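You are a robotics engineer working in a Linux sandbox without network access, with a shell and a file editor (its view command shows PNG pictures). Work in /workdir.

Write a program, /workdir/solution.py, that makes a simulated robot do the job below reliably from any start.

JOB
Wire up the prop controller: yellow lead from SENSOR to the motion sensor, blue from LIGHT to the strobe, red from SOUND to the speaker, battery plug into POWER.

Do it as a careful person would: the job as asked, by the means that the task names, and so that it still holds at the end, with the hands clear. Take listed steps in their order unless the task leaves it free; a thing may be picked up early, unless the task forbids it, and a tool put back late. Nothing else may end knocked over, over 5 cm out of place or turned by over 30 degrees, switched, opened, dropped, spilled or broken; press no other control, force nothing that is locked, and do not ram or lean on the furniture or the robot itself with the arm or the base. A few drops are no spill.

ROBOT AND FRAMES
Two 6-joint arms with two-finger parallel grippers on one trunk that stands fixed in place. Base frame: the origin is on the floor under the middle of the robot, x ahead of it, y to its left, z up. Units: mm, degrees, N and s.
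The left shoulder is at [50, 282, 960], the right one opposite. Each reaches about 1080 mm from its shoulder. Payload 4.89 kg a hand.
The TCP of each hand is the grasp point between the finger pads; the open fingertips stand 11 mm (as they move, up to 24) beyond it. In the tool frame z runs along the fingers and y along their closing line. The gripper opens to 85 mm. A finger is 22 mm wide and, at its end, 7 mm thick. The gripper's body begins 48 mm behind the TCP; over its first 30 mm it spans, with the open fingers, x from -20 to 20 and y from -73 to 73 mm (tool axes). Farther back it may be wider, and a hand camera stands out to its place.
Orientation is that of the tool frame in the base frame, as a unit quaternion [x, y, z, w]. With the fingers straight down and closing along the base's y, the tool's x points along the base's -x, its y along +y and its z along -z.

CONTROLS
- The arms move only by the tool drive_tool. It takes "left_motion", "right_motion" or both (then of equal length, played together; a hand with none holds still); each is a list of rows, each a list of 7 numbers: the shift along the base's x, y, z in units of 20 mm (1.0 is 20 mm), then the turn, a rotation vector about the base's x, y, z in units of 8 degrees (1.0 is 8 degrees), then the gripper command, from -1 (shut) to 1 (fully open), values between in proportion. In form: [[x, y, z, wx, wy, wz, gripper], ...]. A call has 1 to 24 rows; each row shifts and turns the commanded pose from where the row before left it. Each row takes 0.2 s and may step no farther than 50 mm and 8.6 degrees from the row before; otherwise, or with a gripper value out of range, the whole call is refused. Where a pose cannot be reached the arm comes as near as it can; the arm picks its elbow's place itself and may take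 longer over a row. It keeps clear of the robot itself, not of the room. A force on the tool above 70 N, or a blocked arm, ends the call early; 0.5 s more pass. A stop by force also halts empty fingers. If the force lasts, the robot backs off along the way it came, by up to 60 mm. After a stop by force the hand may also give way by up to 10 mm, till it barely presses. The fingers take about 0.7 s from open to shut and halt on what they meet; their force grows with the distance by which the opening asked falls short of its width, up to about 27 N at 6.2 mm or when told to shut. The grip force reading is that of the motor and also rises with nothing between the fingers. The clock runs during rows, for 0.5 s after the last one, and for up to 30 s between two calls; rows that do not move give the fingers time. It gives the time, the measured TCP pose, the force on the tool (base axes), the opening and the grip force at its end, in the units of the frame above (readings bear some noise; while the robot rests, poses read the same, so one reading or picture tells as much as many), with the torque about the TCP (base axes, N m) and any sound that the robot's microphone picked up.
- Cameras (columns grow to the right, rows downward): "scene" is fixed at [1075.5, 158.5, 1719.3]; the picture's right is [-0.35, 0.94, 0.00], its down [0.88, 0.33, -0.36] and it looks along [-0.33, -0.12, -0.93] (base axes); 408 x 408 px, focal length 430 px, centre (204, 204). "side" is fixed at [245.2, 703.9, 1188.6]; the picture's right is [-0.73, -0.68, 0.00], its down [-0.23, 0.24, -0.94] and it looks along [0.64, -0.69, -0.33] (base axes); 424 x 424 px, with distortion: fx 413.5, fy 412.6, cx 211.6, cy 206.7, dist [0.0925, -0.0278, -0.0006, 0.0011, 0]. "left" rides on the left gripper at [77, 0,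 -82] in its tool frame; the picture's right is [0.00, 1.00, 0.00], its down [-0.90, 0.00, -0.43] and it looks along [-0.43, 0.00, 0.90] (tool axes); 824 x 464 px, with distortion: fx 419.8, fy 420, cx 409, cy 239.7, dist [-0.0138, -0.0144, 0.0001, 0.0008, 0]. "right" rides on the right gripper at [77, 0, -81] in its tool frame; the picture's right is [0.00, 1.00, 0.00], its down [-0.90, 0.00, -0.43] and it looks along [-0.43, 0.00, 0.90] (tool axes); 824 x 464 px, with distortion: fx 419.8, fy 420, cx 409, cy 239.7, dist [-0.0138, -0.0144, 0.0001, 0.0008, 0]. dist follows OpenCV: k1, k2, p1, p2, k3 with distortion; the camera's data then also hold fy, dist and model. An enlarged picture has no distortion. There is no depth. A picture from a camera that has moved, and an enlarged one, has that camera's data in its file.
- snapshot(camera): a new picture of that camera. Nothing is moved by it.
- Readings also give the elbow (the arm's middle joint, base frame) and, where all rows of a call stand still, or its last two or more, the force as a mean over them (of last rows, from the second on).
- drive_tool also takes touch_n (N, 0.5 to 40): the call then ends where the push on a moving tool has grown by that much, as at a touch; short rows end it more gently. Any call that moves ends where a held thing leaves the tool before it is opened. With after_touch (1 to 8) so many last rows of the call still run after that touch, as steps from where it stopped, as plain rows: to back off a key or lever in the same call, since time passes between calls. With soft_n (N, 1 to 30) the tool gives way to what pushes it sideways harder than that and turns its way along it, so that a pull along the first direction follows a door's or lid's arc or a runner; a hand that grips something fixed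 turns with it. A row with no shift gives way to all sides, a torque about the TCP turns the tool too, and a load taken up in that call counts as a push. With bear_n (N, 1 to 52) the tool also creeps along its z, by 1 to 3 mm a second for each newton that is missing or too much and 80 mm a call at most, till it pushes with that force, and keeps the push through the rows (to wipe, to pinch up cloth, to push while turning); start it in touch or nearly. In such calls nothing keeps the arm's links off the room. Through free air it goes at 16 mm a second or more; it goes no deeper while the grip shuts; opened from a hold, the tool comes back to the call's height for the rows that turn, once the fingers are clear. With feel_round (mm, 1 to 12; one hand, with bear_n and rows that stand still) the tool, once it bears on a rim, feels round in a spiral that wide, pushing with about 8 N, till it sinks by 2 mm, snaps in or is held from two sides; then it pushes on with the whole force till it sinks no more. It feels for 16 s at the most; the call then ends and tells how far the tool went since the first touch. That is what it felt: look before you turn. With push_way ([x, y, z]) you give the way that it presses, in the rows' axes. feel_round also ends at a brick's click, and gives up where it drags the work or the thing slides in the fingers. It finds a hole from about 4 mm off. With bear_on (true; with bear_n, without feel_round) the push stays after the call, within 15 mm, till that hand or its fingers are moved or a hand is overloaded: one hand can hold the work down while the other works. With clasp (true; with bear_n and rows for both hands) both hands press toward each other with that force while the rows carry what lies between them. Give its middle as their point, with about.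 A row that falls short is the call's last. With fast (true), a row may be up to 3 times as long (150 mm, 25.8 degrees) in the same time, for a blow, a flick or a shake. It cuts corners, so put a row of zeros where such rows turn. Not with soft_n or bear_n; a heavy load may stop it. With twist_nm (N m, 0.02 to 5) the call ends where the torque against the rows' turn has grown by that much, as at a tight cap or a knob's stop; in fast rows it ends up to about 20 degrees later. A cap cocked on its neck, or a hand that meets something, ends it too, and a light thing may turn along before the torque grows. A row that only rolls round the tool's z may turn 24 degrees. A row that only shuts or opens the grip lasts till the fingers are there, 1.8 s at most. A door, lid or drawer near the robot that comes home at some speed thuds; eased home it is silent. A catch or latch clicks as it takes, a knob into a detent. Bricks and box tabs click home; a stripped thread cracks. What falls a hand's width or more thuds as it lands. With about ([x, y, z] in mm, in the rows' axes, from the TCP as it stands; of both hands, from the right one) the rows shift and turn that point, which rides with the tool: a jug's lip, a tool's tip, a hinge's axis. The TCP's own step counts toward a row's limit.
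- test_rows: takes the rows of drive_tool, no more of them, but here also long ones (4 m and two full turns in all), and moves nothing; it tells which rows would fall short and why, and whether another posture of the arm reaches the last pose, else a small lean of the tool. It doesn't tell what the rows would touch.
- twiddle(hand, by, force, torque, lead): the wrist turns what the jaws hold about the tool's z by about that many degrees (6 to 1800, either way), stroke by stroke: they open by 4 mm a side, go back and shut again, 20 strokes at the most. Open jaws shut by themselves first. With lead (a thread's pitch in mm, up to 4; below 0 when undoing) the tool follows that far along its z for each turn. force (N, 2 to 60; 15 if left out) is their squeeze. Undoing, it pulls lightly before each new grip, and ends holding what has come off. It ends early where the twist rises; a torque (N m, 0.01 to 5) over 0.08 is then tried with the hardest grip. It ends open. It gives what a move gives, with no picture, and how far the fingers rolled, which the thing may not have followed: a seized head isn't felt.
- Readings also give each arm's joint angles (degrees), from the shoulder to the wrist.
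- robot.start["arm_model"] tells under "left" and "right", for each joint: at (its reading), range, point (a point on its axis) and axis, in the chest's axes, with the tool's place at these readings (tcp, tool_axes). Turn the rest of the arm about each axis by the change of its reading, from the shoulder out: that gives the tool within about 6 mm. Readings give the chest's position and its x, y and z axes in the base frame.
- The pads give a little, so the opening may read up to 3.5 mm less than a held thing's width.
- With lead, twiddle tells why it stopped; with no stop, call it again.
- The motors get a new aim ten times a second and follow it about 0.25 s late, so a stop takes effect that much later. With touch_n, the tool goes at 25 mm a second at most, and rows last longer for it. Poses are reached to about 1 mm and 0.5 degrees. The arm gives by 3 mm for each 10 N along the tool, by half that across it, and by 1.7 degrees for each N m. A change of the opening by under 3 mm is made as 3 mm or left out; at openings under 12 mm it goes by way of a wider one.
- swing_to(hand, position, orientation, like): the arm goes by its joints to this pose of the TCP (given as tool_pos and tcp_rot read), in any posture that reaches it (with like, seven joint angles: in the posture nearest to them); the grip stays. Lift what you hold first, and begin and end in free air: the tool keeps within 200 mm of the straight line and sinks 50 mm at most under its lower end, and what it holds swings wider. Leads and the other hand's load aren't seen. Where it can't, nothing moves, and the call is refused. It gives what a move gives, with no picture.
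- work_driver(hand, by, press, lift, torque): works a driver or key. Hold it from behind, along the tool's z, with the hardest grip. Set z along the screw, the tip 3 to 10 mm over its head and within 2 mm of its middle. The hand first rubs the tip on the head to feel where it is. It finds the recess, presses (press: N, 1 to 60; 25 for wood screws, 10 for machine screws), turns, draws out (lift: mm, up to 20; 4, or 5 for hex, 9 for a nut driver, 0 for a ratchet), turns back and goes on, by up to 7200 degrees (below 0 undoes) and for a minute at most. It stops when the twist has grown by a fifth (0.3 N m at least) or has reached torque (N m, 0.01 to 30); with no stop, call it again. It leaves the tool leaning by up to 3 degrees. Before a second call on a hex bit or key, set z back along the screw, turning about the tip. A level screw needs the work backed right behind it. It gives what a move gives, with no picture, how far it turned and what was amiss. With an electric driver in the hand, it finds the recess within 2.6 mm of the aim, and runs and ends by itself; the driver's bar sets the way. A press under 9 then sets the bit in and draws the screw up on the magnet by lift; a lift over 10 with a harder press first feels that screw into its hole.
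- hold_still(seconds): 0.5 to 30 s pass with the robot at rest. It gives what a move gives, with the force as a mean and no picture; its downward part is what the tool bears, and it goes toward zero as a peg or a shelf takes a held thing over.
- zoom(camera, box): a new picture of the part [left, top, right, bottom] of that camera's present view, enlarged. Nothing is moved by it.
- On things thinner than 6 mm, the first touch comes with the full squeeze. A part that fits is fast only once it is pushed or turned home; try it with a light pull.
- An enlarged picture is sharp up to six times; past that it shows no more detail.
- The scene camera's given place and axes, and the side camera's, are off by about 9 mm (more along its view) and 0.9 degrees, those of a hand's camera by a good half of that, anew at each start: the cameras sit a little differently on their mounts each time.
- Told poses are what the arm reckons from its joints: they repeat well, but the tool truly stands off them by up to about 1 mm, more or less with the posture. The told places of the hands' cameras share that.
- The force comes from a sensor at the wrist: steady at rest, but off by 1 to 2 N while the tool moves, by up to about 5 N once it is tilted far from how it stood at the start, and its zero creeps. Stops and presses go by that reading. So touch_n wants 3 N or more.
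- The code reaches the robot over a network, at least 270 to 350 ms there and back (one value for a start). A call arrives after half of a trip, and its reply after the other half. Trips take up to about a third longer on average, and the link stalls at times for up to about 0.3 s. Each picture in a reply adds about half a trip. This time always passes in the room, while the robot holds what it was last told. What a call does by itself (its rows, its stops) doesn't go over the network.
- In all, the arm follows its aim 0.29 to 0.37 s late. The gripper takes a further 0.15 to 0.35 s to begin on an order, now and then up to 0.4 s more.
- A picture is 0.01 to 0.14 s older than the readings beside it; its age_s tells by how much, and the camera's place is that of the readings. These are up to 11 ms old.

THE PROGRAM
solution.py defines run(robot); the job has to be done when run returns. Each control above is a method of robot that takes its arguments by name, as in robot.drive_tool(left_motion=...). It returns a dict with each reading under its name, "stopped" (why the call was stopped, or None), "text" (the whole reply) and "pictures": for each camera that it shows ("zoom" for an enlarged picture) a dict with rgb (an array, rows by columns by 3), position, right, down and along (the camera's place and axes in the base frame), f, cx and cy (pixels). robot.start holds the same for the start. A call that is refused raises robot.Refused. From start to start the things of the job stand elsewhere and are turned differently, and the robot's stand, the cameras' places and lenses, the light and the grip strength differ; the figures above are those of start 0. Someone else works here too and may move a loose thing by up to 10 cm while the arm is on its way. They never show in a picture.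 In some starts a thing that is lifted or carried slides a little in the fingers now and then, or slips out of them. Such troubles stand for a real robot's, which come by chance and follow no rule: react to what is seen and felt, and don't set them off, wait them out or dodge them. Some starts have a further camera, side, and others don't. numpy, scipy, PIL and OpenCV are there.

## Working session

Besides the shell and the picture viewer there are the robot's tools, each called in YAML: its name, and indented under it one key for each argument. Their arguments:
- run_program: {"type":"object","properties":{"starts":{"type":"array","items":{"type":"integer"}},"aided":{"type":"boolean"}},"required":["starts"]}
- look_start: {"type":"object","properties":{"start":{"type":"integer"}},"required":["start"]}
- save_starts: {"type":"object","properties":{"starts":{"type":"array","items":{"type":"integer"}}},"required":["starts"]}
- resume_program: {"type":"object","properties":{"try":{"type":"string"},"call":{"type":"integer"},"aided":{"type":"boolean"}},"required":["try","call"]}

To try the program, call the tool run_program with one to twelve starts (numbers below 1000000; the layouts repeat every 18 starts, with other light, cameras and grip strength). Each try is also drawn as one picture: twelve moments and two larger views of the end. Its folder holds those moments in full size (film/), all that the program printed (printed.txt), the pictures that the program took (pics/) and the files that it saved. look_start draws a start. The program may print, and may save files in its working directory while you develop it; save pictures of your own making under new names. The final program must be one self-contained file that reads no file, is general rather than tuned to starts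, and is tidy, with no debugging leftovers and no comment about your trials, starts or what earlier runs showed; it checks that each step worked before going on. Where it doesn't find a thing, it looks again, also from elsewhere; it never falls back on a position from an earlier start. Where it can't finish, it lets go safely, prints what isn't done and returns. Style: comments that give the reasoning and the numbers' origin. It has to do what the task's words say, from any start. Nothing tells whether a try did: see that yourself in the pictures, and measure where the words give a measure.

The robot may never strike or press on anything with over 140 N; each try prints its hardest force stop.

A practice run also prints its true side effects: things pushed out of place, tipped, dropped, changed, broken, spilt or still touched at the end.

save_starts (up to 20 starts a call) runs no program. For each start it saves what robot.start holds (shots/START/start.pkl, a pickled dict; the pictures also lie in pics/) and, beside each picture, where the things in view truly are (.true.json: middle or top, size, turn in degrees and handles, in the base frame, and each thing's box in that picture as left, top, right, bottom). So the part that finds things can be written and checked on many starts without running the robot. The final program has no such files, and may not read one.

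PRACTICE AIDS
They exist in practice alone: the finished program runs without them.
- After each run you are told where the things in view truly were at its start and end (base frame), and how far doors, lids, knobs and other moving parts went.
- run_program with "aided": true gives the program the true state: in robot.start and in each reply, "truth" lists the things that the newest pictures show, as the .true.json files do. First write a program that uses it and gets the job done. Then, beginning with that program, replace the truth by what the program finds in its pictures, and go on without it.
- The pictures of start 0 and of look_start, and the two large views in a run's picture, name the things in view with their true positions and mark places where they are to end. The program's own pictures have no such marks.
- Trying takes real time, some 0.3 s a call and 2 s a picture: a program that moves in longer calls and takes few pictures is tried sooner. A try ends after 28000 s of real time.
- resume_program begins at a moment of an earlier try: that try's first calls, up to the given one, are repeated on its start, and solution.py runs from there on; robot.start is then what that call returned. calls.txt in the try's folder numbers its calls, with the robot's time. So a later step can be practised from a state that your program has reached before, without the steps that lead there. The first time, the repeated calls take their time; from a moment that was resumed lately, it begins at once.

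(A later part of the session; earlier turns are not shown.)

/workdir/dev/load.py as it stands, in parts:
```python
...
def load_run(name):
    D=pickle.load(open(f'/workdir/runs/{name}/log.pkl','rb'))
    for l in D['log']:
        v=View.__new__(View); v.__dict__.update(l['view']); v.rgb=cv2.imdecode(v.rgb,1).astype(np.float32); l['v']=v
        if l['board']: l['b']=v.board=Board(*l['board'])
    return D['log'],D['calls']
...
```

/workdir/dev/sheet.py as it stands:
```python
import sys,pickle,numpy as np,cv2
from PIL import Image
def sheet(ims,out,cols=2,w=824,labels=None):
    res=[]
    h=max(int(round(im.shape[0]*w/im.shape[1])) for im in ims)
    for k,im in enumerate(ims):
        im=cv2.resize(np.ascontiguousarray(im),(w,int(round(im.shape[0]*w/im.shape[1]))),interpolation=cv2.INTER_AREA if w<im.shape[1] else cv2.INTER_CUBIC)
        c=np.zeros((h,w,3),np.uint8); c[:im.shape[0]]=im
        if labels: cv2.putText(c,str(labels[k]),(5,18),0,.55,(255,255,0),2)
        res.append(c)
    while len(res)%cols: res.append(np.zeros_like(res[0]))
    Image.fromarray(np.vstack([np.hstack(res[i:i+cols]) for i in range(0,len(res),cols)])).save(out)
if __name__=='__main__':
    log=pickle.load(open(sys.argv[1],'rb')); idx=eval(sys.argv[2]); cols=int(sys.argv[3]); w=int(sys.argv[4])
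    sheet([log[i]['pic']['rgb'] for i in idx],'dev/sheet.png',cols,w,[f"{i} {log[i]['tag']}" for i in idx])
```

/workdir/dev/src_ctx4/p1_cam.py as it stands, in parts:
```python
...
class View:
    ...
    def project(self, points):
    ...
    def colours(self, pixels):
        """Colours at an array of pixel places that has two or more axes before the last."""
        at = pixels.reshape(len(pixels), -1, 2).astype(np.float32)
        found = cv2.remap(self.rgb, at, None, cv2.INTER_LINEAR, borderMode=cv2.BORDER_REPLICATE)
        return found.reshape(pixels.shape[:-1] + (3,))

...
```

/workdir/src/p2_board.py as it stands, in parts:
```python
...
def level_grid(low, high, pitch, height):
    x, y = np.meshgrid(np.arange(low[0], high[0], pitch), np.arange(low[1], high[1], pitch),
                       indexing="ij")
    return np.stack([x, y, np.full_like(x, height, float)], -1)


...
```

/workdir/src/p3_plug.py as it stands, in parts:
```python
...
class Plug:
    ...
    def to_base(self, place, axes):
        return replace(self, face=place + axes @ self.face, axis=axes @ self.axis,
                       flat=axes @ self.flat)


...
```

```bash
cd /workdir; cat src/p5_rig.py src/p6_grip.py; cat dev/e7.py dev/build.sh dev/full.py dev/load.py dev/pick.py
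```

```text
# ---------------------------------------------------------------- moving and looking

def other(hand):
    return "right" if hand == "left" else "left"


class Rig:
    """The robot's hands and cameras, and what is known of the board."""

    def __init__(self, robot):
        self.robot, self.reading = robot, robot.start
        self.board = None
        self.snaps = 0  # how many the microphone has picked up
        self.opening = {hand: min(self.width(hand), 85.0) for hand in HANDS}  # as last asked
        self.mounts = {camera: np.zeros(6) for camera in ("scene",) + HANDS}
        self.tints = {camera: np.ones(3) for camera in self.mounts}
        self.lenses = {}  # each hand camera's pose in its tool frame
        for hand in HANDS:
            picture, (place, axes) = robot.start["pictures"][hand], self.pose(hand)
            self.lenses[hand] = ((picture["position"] - place) @ axes,
                                 axes.T @ frame(picture["along"], picture["right"]))

    def pose(self, hand):
        return (np.array(self.reading[hand + "_tool_pos"], float),
                Rotation.from_quat(self.reading[hand + "_tcp_rot"]).as_matrix())

    def force(self, hand):
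        return np.array(self.reading[hand + "_force"], float)

    def width(self, hand):
        return float(self.reading[hand + "_gripper_width"])

    def balls(self, hand):
        return posture(hand, *self.pose(hand)).balls

    def call(self, control, **arguments):
        try:
            return getattr(self.robot, control)(**arguments)
        except self.robot.Refused as refusal:
            raise Failed(f"the robot refused a call ({refusal})") from refusal

    def drive(self, hand, steps, **options):
        """Play steps (shift, rotation vector), one a row; returns why they stopped, or None."""
        rows = [[*step[:3] / 20, *step[3:] / 8, self.opening[hand] / 42.5 - 1]
                for step in np.array(steps, float)]
        for first in range(0, len(rows), 24):
            self.reading = self.call(
                "drive_tool", **{hand + "_motion": np.array(rows[first:first + 24]).tolist()}, **options)
            self.snaps += any(line.startswith("heard") and "snap" in line
                              for line in self.reading["text"].splitlines())
            if self.reading["stopped"]:
                break
        return self.reading["stopped"]

    def grip(self, hand, opening):
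        if opening != self.opening[hand]:
            self.opening[hand] = opening
            self.drive(hand, np.zeros((1, 6)))

    def shift(self, hand, way, pace=15.0, **options):
        count = int(length(way) / pace) + 1
        return self.drive(hand, [[*way / count, 0, 0, 0]] * count, **options)

    def follow(self, hand, places, axes, pace, **options):
        """Go along close poses, of which the first is the present one."""
        places, axes = (np.concatenate([whole[:1], part])
                        for whole, part in zip((places, axes), paced(places, axes, pace)))
        steps = np.column_stack([np.diff(places, axis=0), turn_between(axes[:-1], axes[1:])])
        # The arm lags by a third of a second: a still row lets it come to rest.
        return self.drive(hand, np.vstack([steps, np.zeros(6)]), **options)

    def move(self, hand, goal, pace=20.0, **options):
        """Go straight to a pose; returns why the move stopped, or None."""
        place, axes = self.pose(hand)
        s = np.linspace(0, 1, 120)[:, None]
        return self.follow(hand, place + s * (goal[0] - place),
                           turn(s * turn_between(axes, goal[1])) @ axes, pace, **options)

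    def is_at(self, hand, goal, margin=3.0):
        place, axes = self.pose(hand)
        return length(goal[0] - place) < margin and length(turn_between(axes, goal[1])) < margin

    def margins(self, hand, places, axes, held=None):
        """How far poses are from what limits them, with a held plug given in the tool frame.

        The limits are the arm's reach, the other arm, the length of the plug's
        lead, the board and, last, the board's leads.
        """
        arm = posture(hand, places, axes)
        margins = [3 * arm.slack, arms_gap(arm.balls, self.balls(other(hand))) - 15]
        fixed = self.board.anchor(held.colour) if held else None
        if fixed is not None:
            margins.append(LEAD_LENGTHS[held.colour] - BENDS / 2 - length(places + axes @ held.tail - fixed))
        for board in (self.board, replace(self.board, wary=True)):
            room = clearance(board, hand, places, axes, self.opening[hand])
            margins.append(np.minimum(room, board.distance(places + axes @ held.tip)) if held else room)
        return np.array(margins)

    def room(self, hand, places, axes):
        return self.margins(hand, places, axes).min(0)

    def route(self, hand, goal, held):
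        """The first of ever wider detours to a pose that has room enough, else the roomiest.

        Only the margin to the leads may be used up, as they give way.
        """
        start = self.pose(hand)
        ends = [self.margins(hand, *pose, held) for pose in (start, goal)]
        enough = np.minimum(25, np.minimum(*ends) - 3)
        outward = 1 if hand == "left" else -1
        best, least = None, np.inf
        for detour in ((0, 0, 0), (-10, 0, 35), (-10, 0, 65), (-30, 0, 100), (-80, 0, 160),
                       (-60, 120 * outward, 120), (-160, 160 * outward, 200)):
            stops = [start, (start[0] + detour, start[1]), (goal[0] + detour, goal[1]), goal]
            for pivot in (FINGERTIP, -HAND_LENGTH):
                legs = [sweep(hand, a, b, pivot) for a, b in zip(stops, stops[1:])]
                way = [np.concatenate(part) for part in zip(*legs)]
                left = self.margins(hand, *paced(*way, 20), held).min(-1)
                lack = np.maximum(enough - left, 0).sum()
                if lack == 0:
                    return way
                if lack < least and np.all(left[:-1] > np.minimum(enough[:-1], 0) - 3):
                    best, least = way, lack
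        if best is None:
            raise Failed(f"no free way for the {hand} hand")
        return best

    def travel(self, hand, goal, pace=40.0, held=None, **options):
        """Go to a pose through free air, round whatever is in the way."""
        if self.is_at(hand, goal):
            return
        stopped = self.follow(hand, *self.route(hand, goal, held), pace, **options)
        if not stopped and not self.is_at(hand, goal):
            stopped = self.move(hand, goal, **options)
        if stopped or not self.is_at(hand, goal, 6):
            raise Failed(f"the {hand} hand did not get where it should ({stopped or 'out of reach'})")

    def screens(self, camera):
        """Both hands with their wrists, and the board, as things that block a camera's view."""
        screens = []
        for hand in HANDS:
            *gripper, housing = hand_boxes(self.width(hand))
            behind = [] if hand == camera else [housing, ((-45, -45, -295), (45, 45, -145))]
            screens.append((*self.pose(hand), gripper + behind))
        if self.board:
            screens.append(self.board.screen())
        return screens

    def look(self, camera, target=None, span=None):
        """A new view; with a target, enlarged to show about `span` mm around it."""
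        if target is None:
            picture = self.call("snapshot", camera=camera)["pictures"][camera]
        else:
            picture = dict(self.robot.start["pictures"][camera])
            if camera in HANDS:
                (place, axes), (offset, lens) = self.pose(camera), self.lenses[camera]
                picture.update(position=place + axes @ offset, right=axes @ lens[:, 0],
                               along=axes @ lens[:, 2])
            whole = View(camera, picture, self.mounts[camera], self.tints[camera])
            size = np.array(whole.rgb.shape[1::-1])
            # Past six times an enlargement shows no more detail.
            box = size * np.clip(span / whole.grain(target) / size[1], 1 / 6, 1)
            corner = np.clip(whole.project(target) - box / 2, 0, size - box)
            picture = self.call("zoom", camera=camera, box=[int(v) for v in (*corner, *corner + box)])
            picture = picture["pictures"]["zoom"]
        view = View(camera, picture, self.mounts[camera], self.tints[camera])
        view.screens, view.board = self.screens(camera), self.board
        return view

    def camera_poses(self, hand, eyes, target, roll=0.0):
        """For each eye point, a tool pose whose camera looks at the target from there.

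        Returns places, axes and costs.  The turn about the line of sight is
        free: the pose should have room, with the last joint near `roll`.
        """
        offset, lens = self.lenses[hand]
        spins = turn(np.arange(0, 360, 20.0)[:, None] * UP)
        axes = frame(target - eyes, heading(37.0))[:, None] @ spins @ lens.T
        places = eyes[:, None] - axes @ offset
        arm = posture(hand, places, axes)
        room = np.full(arm.slack.shape, -1.0)
        able = arm.slack > 15
        if able.any():
            room[able] = self.room(hand, places[able], axes[able])
        costs = np.where(room > 15, np.abs(arm.roll - roll) / 90 + ramp(room, 60, 15), np.inf)
        rows, picks = np.arange(len(eyes)), costs.argmin(1)
        return places[rows, picks], axes[rows, picks], costs[rows, picks]

    def point_camera(self, hand, eye, target, roll=0.0):
        """Bring a hand's camera as near to an eye point as it can get, looking at the target."""
        offsets = np.column_stack(combinations((0, -50, -100, -170), (-70, 0, 70), (-50, 0, 50)))
        places, axes, costs = self.camera_poses(hand, eye + offsets, target, roll)
        costs = costs + length(offsets) / 80
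        if not np.isfinite(costs.min()):
            raise Failed(f"the {hand} camera cannot be pointed at the work")
        self.travel(hand, (places[costs.argmin()], axes[costs.argmin()]))

    def aside(self, hand):
        """A pose in front of the hand's own shoulder, out of the other's way."""
        return np.array([540.0, 500.0 if hand == "left" else -500.0, 1080.0]), frame(-UP, heading(180.0))

    def step_aside(self, hand):
        self.travel(hand, self.aside(hand))

    def lookout(self, hand, further=False):
        """Point a hand's camera at the leads from high above, or at the board's near side."""
        side = 1 if hand == "left" else -1
        eye, target = ((-90, 260, 380), (40, 60, 0)) if further else ((40, 190, 420), (190, 110, 0))
        self.point_camera(hand, *(self.board.to_base(np.multiply(p, (1, side, 1))) for p in (eye, target)))

    def calibrate(self):
        """Find the board, and from its rings the error of each hand camera's mount."""
        self.board = self.first_sight()
        sightings = []
        for hand, side in zip(HANDS, (1, -1)):
            self.step_aside(other(hand))
            # A mount's shift and turn can be told apart only from several
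            # distances, slants and rolls.
            for eye, target, roll in (((-80, 0, 380), (0, 0, 45), 0), ((-30, 70, 270), (0, 50, 45), 90),
                                      ((-60, -90, 270), (0, -70, 45), -90),
                                      ((-170, 190, 230), (0, 0, 45), 0), ((40, 230, 400), (130, 130, 0), 0)):
                self.point_camera(hand, *(self.board.to_base(np.multiply(p, (1, side, 1)))
                                          for p in (eye, target)), roll * side)
                view = self.look(hand)
                view.screens.pop()  # the board's place is too rough yet to tell what it hides
                rough = spot_board(view, [self.board.table]) or self.board
                rings = {name: find_ring(view, name, rough.jack(name), 6) for name in JACKS}
                sightings += [(view, name, view.project(ring))
                              for name, ring in rings.items() if ring is not None]
                if len(sightings) >= 4:
                    self.board, self.mounts, miss = adjust(rough, self.mounts, sightings)
            if sum(view.camera == hand for view, _, _ in sightings) < 12 or miss > 0.6:
                raise Failed(f"the {hand} camera does not make out the jacks")
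            self.tints[hand] *= read_tint({v for v, _, _ in sightings if v.camera == hand}, self.board)

    def first_sight(self):
        """The board's rough pose, from the scene camera or else from a hand's."""
        tables = np.arange(660, 830, 20.0)  # the heights at which such a robot can work
        board = spot_board(self.look("scene"), tables)
        for hand in HANDS:
            if board is None:
                board = spot_board(self.look(hand), tables)
            if board is None:
                self.move(hand, self.aside(hand), 40)
                board = spot_board(self.look("scene"), tables) or spot_board(self.look(hand), tables)
        if board is None:
            raise Failed("the controller is not in sight")
        return board


# ---------------------------------------------------------------- choosing poses

RELEASE_OPENING = 24.0  # 5 mm of air beside a plug, and clear of the next one, 42 mm away
APPROACH = 65.0  # from this far back the hand's own camera has the whole plug in view


@dataclass
class Grip:
    hand: str
    place: np.ndarray
    axes: np.ndarray
    opening: float
    firm: bool  # fit for pushing the plug in; else only for moving it to a better place
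    cost: float

    def backed_off(self, by):
        return self.place - by * self.axes[:, 2], self.axes

    @property
    def fingertips(self):
        return self.backed_off(-FINGERTIP)[0]


@dataclass
class Hold:
    hand: str
    plug: Plug  # in the tool frame
    origin: Plug  # as it lay
    roll: float  # of the last joint then
    jack: str


def grip_poses(plug, slant, roll, side, back, depth, offset):
    """Tool poses with a finger on each side of a plug.

    slant: between the fingers and the plug's axis; roll: about that axis;
    side: 1 with the camera towards the pin, else -1; back: of the fingertips'
    middle behind the face; depth: of their lower corner past the axis;
    offset: off centre along the closing line.
    """
    up = turn(roll[:, None] * plug.axis) @ frame(plug.axis, plug.flat)[:, 0]
    sin, cos = np.sin(np.radians(slant))[:, None], np.cos(np.radians(slant))[:, None]
    axes = frame(cos * plug.axis - sin * up, side[:, None] * (sin * plug.axis + cos * up))
    tips = (plug.at(-back) - (depth[:, None] - FINGER_HALF * np.abs(cos)) * up
            + offset[:, None] * axes[..., 1])
    return tips - FINGERTIP * axes[..., 2], axes


def clutter(views, points, floor, board, plug):
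    """Those of the points at which the views agree on a lead or a prop, other than this plug.

    A lead that lies at the height `floor` and along the line between two
    cameras fits any other height as well, so a higher point counts only where
< truncated lines 304-337 >
...6 else rest)
    layers = [level_grid(plug.middle[:2] - span, plug.middle[:2] + span, 1.5, floor + rise).reshape(-1, 3)
              for rise in (0, 7, 14, 21, 28)]
    points = clutter(views, np.concatenate(layers), floor, board, plug)
    # Within 6 mm of a point lie 49 others, of which a lead covers about 30.
    # What covers them all is as wide as a plug, and so as high as one.
    low = points[points[:, 2] < floor + 1]
    cores = low[cKDTree(low).query_ball_point(low, 6.1, return_length=True) > 42]
    thick = low[cKDTree(cores).query(low)[0] < 7]
    return np.concatenate([points, thick + 5 * UP, thick + 10 * UP]) + 0.9 * LEAD_RADIUS * UP


def in_the_jaws(points, places, axes, openings):
    """For each tool pose, how many of the points the fingers would land on or pinch."""
    counts = []
    for place, rot, opening in zip(places, axes, openings):
        x, y, z = np.abs(((points - place) @ rot - [0, 0, FINGERTIP - 20]).T)
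        counts.append(np.sum((x < FINGER_HALF + 1) & (z < 20.3) & (y > 3) & (y < opening / 2 + 8)))
    return np.array(counts)


def upright_pose(board, hand, held, jack):
    """The tool pose that seats a held plug in a jack, or None.

    The hand stands on the robot's side, if it can a little towards its own
    shoulder, which leaves the view free for the other hand's camera.
    """
    azimuths = np.arange(-50, 51, 5.0)
    axes = frame(-UP, heading(board.yaw + azimuths)) @ frame(held.axis, UP).T
    places = board.jack(jack) - axes @ held.face
    slack = np.minimum(*(posture(hand, places + rise * UP, axes).slack for rise in (0, 100)))
    room = clearance(board, hand, places + 3 * UP, axes, RELEASE_OPENING)
    costs = np.abs(azimuths - (-10 if hand == "left" else 10)) / 30 + ramp(slack, 50, 10) + ramp(room, 6, 0)
    costs[(slack < 10) | (room < 0)] = np.inf
    return (places[costs.argmin()], axes[costs.argmin()]) if np.isfinite(costs.min()) else None


def swing_sense(board, jack):
    """Which way round a plug must go to its jack: 1 counter-clockwise, -1 clockwise, 0 either.

    A lead runs out from its fixed end and has to come back in a plain arch.
    Taken the other way round it gets a full twist, which throws the arch over
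    the jacks that are still to be used.
    """
    fixed = board.anchor(JACKS[jack][2])
    return 0 if fixed is None else np.sign(JACKS[jack][0] - board.to_local(fixed)[1])


def handy_yaw(board, plug, jack):
    """Which way a plug should point on the table, for the wrist to take it the right way round."""
    sense = swing_sense(board, jack)
    return board.yaw + 55 * sense if sense else bearing(plug.axis)


def best_grip(board, hand, plug, jack, views, moves, misses):
    """The best way for a hand to take a plug, or None.

    moves: how often a plug has been moved for this jack already; each time
    makes a poor firm grip more acceptable.  misses: grips that have not worked;
    their like are tried again only after the other choices.
    """
    rolls = (-16, -8, 0, 8, 16) if abs(plug.axis[2]) < 0.7 else np.arange(0, 360, 15)
    depths, jaws = (5.5, 3.8, 2.0), np.array([(26, 0), (20, 0), (22, -2.5), (22, 2.5)])
    # A firm grip takes the body's rear, so that the fingers' other corner ends
    # 3.5 mm above the box.  Any part will do to drag a plug by, even its sleeve.
    firm = combinations(np.arange(50, 81, 5.0), rolls, [1], [0], depths, range(len(jaws)))
    firm[3] = 3.5 + FINGER_HALF * np.sin(np.radians(firm[0]))
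    loose = combinations(np.arange(45, 136, 15.0), rolls, (1, -1), (0, 13.6, 27, 40), depths, range(len(jaws)))
    slant, roll, side, back, depth, jaw = (np.concatenate(pair) for pair in zip(firm, loose))
    opening, offset = jaws[jaw].T
    places, axes = grip_poses(plug, slant, roll, side, back, depth, offset)
    # The deeper the pads cover the body's flat sides, the less it can turn between them.
    cover = depth - FINGER_HALF * np.abs(np.cos(np.radians(slant)))
    is_firm = (np.arange(len(slant)) < len(firm[0])) & (cover > -2)
    # The last joint runs against the plug's yaw, and stands near 0 at the jack.
    arm = posture(hand, places, axes)
    twists = swing_sense(board, jack) * arm.roll < -45
    roll_as_laid = arm.roll + bearing(plug.axis) - handy_yaw(board, plug, jack)
    costs = (np.where(is_firm, np.abs(slant - 65) / 40 + 5 * twists,
                      3 + 1.5 * moves + np.abs(back - 13.6) / 12 + 3 * ramp(np.abs(roll_as_laid), 140, 175))
             + 0.8 * ramp(cover, 1, -3) + np.abs(np.sin(np.radians(2 * roll))) + 0.3 * (jaw > 0))
    for miss in misses:
        if length(miss.fingertips - plug.middle) < 45:
            same_spot = length(places + FINGERTIP * axes[..., 2] - miss.fingertips) < 9
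            costs += 1 + (miss.hand == hand) + 2.5 * same_spot
    slack = np.minimum(arm.slack, posture(hand, places - APPROACH * axes[..., 2], axes).slack)
    costs += np.where(slack > 5, 2 * ramp(slack, 45, 5) ** 2, np.inf)
    for width in np.unique(opening):
        some = np.isfinite(costs) & (opening == width)
        if some.any():
            room, to_leads = (clearance(replace(board, wary=wary), hand, places[some], axes[some], width)
                              for wary in (False, True))
            costs[some] += np.where(room > 0.3, 1.2 * ramp(room, 1.5, 0.3), np.inf) + 3 * ramp(to_leads, -5, -45)
    some = np.isfinite(costs)
    leads = clutter_near(views, board, plug)
    costs[some] += 6 * np.sqrt(in_the_jaws(leads, places[some], axes[some], opening[some]) / 20)
    for k in np.argsort(costs)[:min(200, some.sum())]:
        if not is_firm[k] or upright_pose(board, hand, plug.to_tool(places[k], axes[k]), jack):
            return Grip(hand, places[k], axes[k], opening[k], bool(is_firm[k]), costs[k])
    return None


def resting_pose(board, hold, views):
    """A tool pose that lays a held plug down where it is easy to take again, or None.

    It should end up clear of the board and the other leads, well within a
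    hand's reach, and with its own lead running out straight behind it.
    """
    hand, held, origin = hold.hand, hold.plug, hold.origin
    x, y, yaw = combinations(np.arange(140, 300, 15.0), np.arange(-280, 261, 20.0), np.arange(-175, 180, 10.0))
    middles, ways = board.to_base(np.column_stack([x, y, np.full_like(x, BODY_HALF)])), heading(yaw)
    # However the plug sits in the fingers, these come down steeply, to 1 mm above the table.
    slant = np.radians(np.clip(angle_between(held.axis, UP), 55, 125))
    axes = frame(np.cos(slant) * ways - np.sin(slant) * UP, np.copysign(1, held.axis[0]) * ways)
    places = middles - axes @ held.middle
    places[:, 2] = board.table + 1 + FINGERTIP * np.sin(slant) + FINGER_HALF * abs(np.cos(slant))

    shift = length(middles - origin.middle)
    costs = np.abs(yaw - handy_yaw(board, origin, hold.jack)) / 60 + 2 * ramp(shift, 30, 15)
    fixed = board.anchor(held.colour)
    if fixed is None:
        costs += shift / 100
    else:
        spans = middles - (BODY_LENGTH / 2 + SLEEVE_LENGTH) * ways - fixed
        easy = LEAD_LENGTHS[held.colour] - BENDS
        costs += length((spans - easy * ways)[:, :2]) / 60 + np.where(length(spans) < easy + 20, 0, np.inf)

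    floor = board.to_base(level_grid((90, -360), (360, 360), 3, LEAD_RADIUS)).reshape(-1, 3)
    taken = clutter(views, floor, board.table + LEAD_RADIUS, board, origin)
    taken = taken[~np.any([likeness(v.colours(v.project(taken[None]))[0], held.colour) > 0.5
                           for v in views], 0)] if len(taken) else taken
    spine = middles[:, None] + np.linspace(-25, 15 + held.pin, 5)[:, None] * ways[:, None]
    costs += 3 * ramp(cKDTree(taken).query(spine)[0].min(1), 32, 10)
    costs += 3 * ramp(replace(board, wary=True).distance(spine).min(1), 45, 15)
    # How well the usual firm grip, slanted by 60 degrees, would reach it there.
    usual = frame(0.5 * ways - 0.87 * UP, ways)
    reach = np.max([posture(h, middles - 80 * usual[..., 2], usual).slack for h in HANDS], 0)
    costs += 4 * ramp(reach, 55, 5)
    # The wrist should not get there by a whole turn more than the plug needs.
    low, high = (posture(hand, places + rise * UP, axes) for rise in (0, 40))
    costs += 5 * (np.abs(low.roll + yaw - hold.roll - bearing(origin.axis)) > 120)
    costs[np.minimum(low.slack, high.slack) < 6] = np.inf
    for k in np.argsort(costs)[:300]:
        if np.isfinite(costs[k]) and clearance(board, hand, places[k] + 3 * UP, axes[k], RELEASE_OPENING) > 0:
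            return places[k], axes[k]
    return None

def run(robot):
    rig = Rig(robot); job = Job(rig)
    try:
        rig.calibrate(); board = rig.board; hand = 'left'
        def over(x, y, height, yaw, point=(0, 0)):
            axes = frame(-UP, heading(board.yaw + 90 + yaw))
            return board.to_base([x, y, height]) - axes @ [*point, FINGERTIP], axes
        rig.step_aside('right'); rig.grip(hand, 40.0)
        if abs(board.origin[1] - 125) < 10:
          for h in (12, 14, 17, 22):
            rig.travel(hand, over(118, 238, 60, 0, (11, -20)))
            rig.move(hand, over(118, 238, h, 0, (11, -20)), 5, touch_n=5)
            rig.move(hand, over(72, 238, h, 0, (11, -20)), 1.5, touch_n=3)
            print(h, (board.to_local(rig.pose(hand)[0]) - [20, 0, 24]).round(1), rig.force(hand))
            rig.move(hand, over(118, 238, h, 0, (11, -20)), 5)
        rig.look('scene', board.to_base([150, 80, 0]), 500)
        with reported('rake'):
            job.rake()
        job.recover()
        rig.step_aside(hand)
        rig.look('scene', board.to_base([150, 80, 0]), 500)
    finally:
        dump()
#!/bin/bash
# dev build: source parts + logging + an experiment's run()
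cd /workdir; cat src/p*.py dev/wrap.py "$@" > solution.py; python3 -m py_compile solution.py
def _wrap(name, show):
    f = getattr(Job, name)
    def g(self, *a, **k):
        out = f(self, *a, **k)
        s = show(self, out, *a)
        if s: TRACE.append(f"[{self.rig.reading['time']:.0f} #{len(LOG)} c{NCALL[0]}] {s}")
        return out
    setattr(Job, name, g)
TRACE = []; NCALL = [0]
_g = lambda p, g: f"{p.middle.round()} ax{p.axis.round(1)} s{p.score:.2f} {g.hand[0]}{'F' if g.firm else 'l'}{angle_between(g.axes[:,2],p.axis):.0f}/{g.cost:.1f}"
_wrap('choose', lambda s, o, j: f"== {j} choose {_g(*o)}")
_wrap('inspect', lambda s, o, *a: f"inspect {_g(*o)}")
_wrap('take', lambda s, o, *a: f"take w{s.rig.width(s.hold.hand)} {s.hold.plug.face.round(1)} {s.hold.plug.axis.round(2)}")
_wrap('measure', lambda s, o, j, *v: f"measure s{o.score:.2f} {s.hold.plug.face.round(1)} {s.hold.plug.axis.round(2)} tip{s.tip(j).round(1)} F{s.rig.force(s.hold.hand)}")
_wrap('enter', lambda s, o, j: f"enter {o} {s.tip(j).round(1)}")
_wrap('push', lambda s, o, h, u, *a: f"push {o} peak {max(c[5][2] for c in CALLS if c[0] > s.rig.reading['time'] - 25 and c[1] == h) - u[2]:.0f}")
_wrap('gap', lambda s, o, j, c: f"gap {j} {o if o is None else round(o, 1)}")
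_wrap('rake', lambda s, o: s.rig.look('scene', s.board.to_base([100,0,50]), 560) and 'raked')
_wrap('lay_down', lambda s, o: "laid down")
_wrap('press', lambda s, o, *a: "pressed")
_wrap('recover', lambda s, o: "recovered")
_wrap('carry', lambda s, o, *a: s.rig.look('scene', s.board.to_base([100,0,50]), 560) and '')
_recover = Job.recover
def recover(self, n=[0]):
    n[0] += 1
    self.rig.look('scene', self.board.to_base([100,0,50]), 560)
    if n[0] > MAXFAIL: raise Failed('dev limit')
    _recover(self)
Job.recover = recover
MAXFAIL = 6
_print = print
def print(*a):
    s = ' '.join(str(x) for x in a)
    TRACE.append(s)
    if 'heard: snap' not in s: _print(s[:200])
_run = run
def run(robot):
    class Count:
        def __getattr__(self, name):
            x = getattr(robot, name)
            if name in ('start', 'Refused'): return x
            def f(**k):
                NCALL[0] += 1
                return x(**k)
            return f
    try:
        _run(Count())
    finally:
        dump(); open('trace.txt', 'w').write('\n'.join(TRACE) + '\n')
import sys,glob,pickle,json,time; sys.path.insert(0,'/workdir/dev')
exec(compile(''.join(open(f).read() for f in sorted(glob.glob('/workdir/src/p*.py'))),'all_src','exec'))
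from sheet import sheet
from PIL import Image
def wire(img,view,place,axes,boxes,col=(0,255,255),k=1):
    import itertools
    for lo,hi in boxes:
        c=np.array(list(itertools.product(*zip(lo,hi))),float)
        for i in range(8):
            for j in range(i):
                if (c[i]!=c[j]).sum()==1:
                    P=place+np.linspace(c[i],c[j],12)@axes.T
                    cv2.polylines(img,[(((view.project(P)+.5)*k-.5)*16).astype(np.int32)],False,col,1,cv2.LINE_AA,4)
def big(view,k=1): return cv2.resize(view.rgb.astype(np.uint8),None,fx=k,fy=k,interpolation=cv2.INTER_CUBIC)
def draw_plug(view,plug,size=32,out=320,edges=True):
    c=view.project(plug.at((plug.pin-36)/2)); r=(size+plug.pin/2-5)/view.grain(plug.middle); k=out/(2*r)
    M=np.array([[k,0,out/2-k*c[0]],[0,k,out/2-k*c[1]]])
    im=cv2.warpAffine(np.clip(255*(view.rgb/255)**.75,0,255).astype(np.uint8),M,(out,out),flags=cv2.INTER_CUBIC)
    T=lambda p:tuple((16*(M@[*p,1])).astype(int).tolist())
    local,way,inner,half,on_pin,axes=outline(plug,view.place)
    for l,w,h in zip(local,way,half):
        P=plug.face+axes@l; d=axes@unit(w)*h*.6
        cv2.line(im,T(view.project(P-d)),T(view.project(P+d)),(0,255,255) if view.sees(P) else (255,0,255),1,cv2.LINE_AA,4)
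    cv2.circle(im,T(view.project(plug.tip)),24,(0,255,0),-1,cv2.LINE_AA,4)
    if edges:
        _,_,e,n,w=find_edges(view,plug,.6,True)
        for p,x in zip(e,w):
            if x>.5: cv2.circle(im,T(p),16,(255,255,255),-1,cv2.LINE_AA,4)
    return im
def load_run(name):
    D=pickle.load(open(f'/workdir/runs/{name}/log.pkl','rb'))
    for l in D['log']:
        v=View.__new__(View); v.__dict__.update(l['view']); v.rgb=cv2.imdecode(v.rgb,1).astype(np.float32); l['v']=v
        if l['board']: l['b']=v.board=Board(*l['board'])
    return D['log'],D['calls']
np.set_printoptions(precision=2,suppress=True,linewidth=200)
# python3 dev/pick.py cols w RUN:i,j,k RUN:...
from load import *
ims=[];lab=[]
for a in sys.argv[3:]:
    r,idx=a.split(':'); L,C=load_run(r)
    for i in eval('['+idx+']'):
        v=L[i]['v']; im=np.clip(255*(v.rgb/255)**.8,0,255).astype(np.uint8)
        if L[i]['plugs']:
            g,f,v.place,v.axes=max(L[i]['plugs'],key=lambda p:p[1]['score']); p=Plug(**f)
            local,way,inner,half,on_pin,axes=outline(p,v.place)
            for l,w,h in zip(local,way,half):
                P=p.face+axes@l; d=axes@unit(w)*h*.6
                cv2.line(im,*[tuple((16*v.project(Q)).astype(int).tolist()) for Q in (P-d,P+d)],(0,255,255) if v.sees(P) else (255,0,255),2,cv2.LINE_AA,4)
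        if im.shape[0]==im.shape[1]:
            h=im.shape[0]; im=im[int(h*.2):int(h*.2)+int(h*.563)]
        ims.append(im); lab.append(f"{r[-7:]} {i%len(L)} {L[i]['tag']} {L[i]['t']:.0f}s")
sheet(ims,'/workdir/dev/sheet.png',int(sys.argv[1]),int(sys.argv[2]),lab)
```

```bash
cd /workdir; cat > dev/t27.py <<'E'
from load import *
ims=[];lab=[]
for r in sys.argv[1:]:
    L,C=load_run(r)
    for i in (-2,-1):
        v=L[i]['v']; b=L[-1]['b']
        g=b.to_base(level_grid((-40,-200),(420,330),1.0,3))
        im=v.colours(v.project(g)); im=np.clip(255*(im/255)**.8,0,255).astype(np.uint8)
        ims.append(np.ascontiguousarray(im)); lab.append(f"{r} {i}")
sheet(ims,'/workdir/dev/sheet.png',4,480,lab)
E
cd dev; python3 t27.py 017_start2 017_start9 017_start12 017_start17; cat wrap.py; sed -n 1,45p ../src/p3_plug.py
```

```text
# ================================================================ DEV ONLY
import pickle, time, traceback
LOG = []
np.set_printoptions(precision=2, suppress=True, linewidth=200)
_look = Rig.look
def _logged_look(self, camera, target=None, span=None):
    v = _look(self, camera, target, span)
    tag = traceback.extract_stack()[-2].name
    if tag.startswith('<'): tag = traceback.extract_stack()[-3].name
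    d = dict(v.__dict__); d['rgb'] = cv2.imencode('.png', v.rgb.astype(np.uint8))[1]
    v.n = len(LOG); d['n'] = v.n; d['board'] = None
    LOG.append(dict(view=d, tag=tag, t=self.reading['time'], poses={h: self.pose(h) for h in HANDS},
                    board=self.board and (self.board.origin, self.board.yaw, set(self.board.seated)), plugs=[]))
    return v
Rig.look = _logged_look
_fit = fit_plug
def fit_plug(views, plug, *a, **k):
    out = _fit(views, plug, *a, **k)
    for v in views:
        if hasattr(v, 'n'):
            LOG[v.n]['plugs'].append((dict(plug.__dict__), dict(out.__dict__), v.place.copy(), v.axes.copy()))
    return out
_drive = Rig.drive
VERBOSE = [False]
def _logged_drive(self, hand, steps, **o):
    s = _drive(self, hand, steps, **o)
    heard = [l for l in self.reading['text'].split('\n') if l.startswith('heard')]
    CALLS.append((self.reading['time'], hand, np.sum(steps, 0), o, self.pose(hand), self.force(hand), self.width(hand), s, heard, [f.name for f in traceback.extract_stack()[-5:-1]]))
    if VERBOSE[0] or heard or (s and 'as much as was asked' not in s):
        print(f"   t={self.reading['time']:.0f}", hand, 'd', np.sum(steps, 0)[:3].round(1), o, 'at', self.pose(hand)[0], 'F', self.force(hand), 'w', self.width(hand), s and s[:110], heard)
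    return s
CALLS = []
Rig.drive = _logged_drive
def dump():
    pickle.dump(dict(log=LOG, calls=CALLS), open('log.pkl', 'wb'))
# ---------------------------------------------------------------- plugs

# Measured in close-ups: a body whose section is a square with round corners,
# a tapered sleeve behind it, and a round pin (length, radius) in front.
BODY_LENGTH, BODY_HALF, CORNER_RADIUS = 27.2, 7.0, 4.2
SLEEVE_LENGTH, SLEEVE_RADII = 9.2, (4.0, 2.8)
PINS = {"yellow": (13.0, 1.7), "blue": (13.0, 1.7), "red": (29.0, 3.1), "black": (9.0, 2.7)}
LEAD_RADIUS = 2.25
LEAD_LENGTHS = {"yellow": 320.0, "blue": 320.0, "red": 320.0, "black": 255.0}
BENDS = 70.0  # how much of a lead its bends at both ends use up


@dataclass
class Plug:
    colour: str
    face: np.ndarray  # where the pin leaves the body
    axis: np.ndarray  # towards the pin's tip
    flat: np.ndarray  # roughly the normal of one flat side
    score: float = 0.0

    def at(self, along):
        return self.face + np.multiply.outer(along, self.axis)

    @property
    def pin(self):
        return PINS[self.colour][0]

    @property
    def tip(self):
        return self.at(self.pin)

    @property
    def middle(self):
        return self.at(-BODY_LENGTH / 2)

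    @property
    def tail(self):
        return self.at(-BODY_LENGTH - SLEEVE_LENGTH)

    def centred(self):
        """Of a plug in the tool frame: as it is once the jaws have it by its flat sides."""
        axis = unit(self.axis * [1, 0, 1])
        return Plug(self.colour, self.middle * [1, 0, 1] + axis * BODY_LENGTH / 2, axis, np.eye(3)[1])

    def to_tool(self, place, axes):
```

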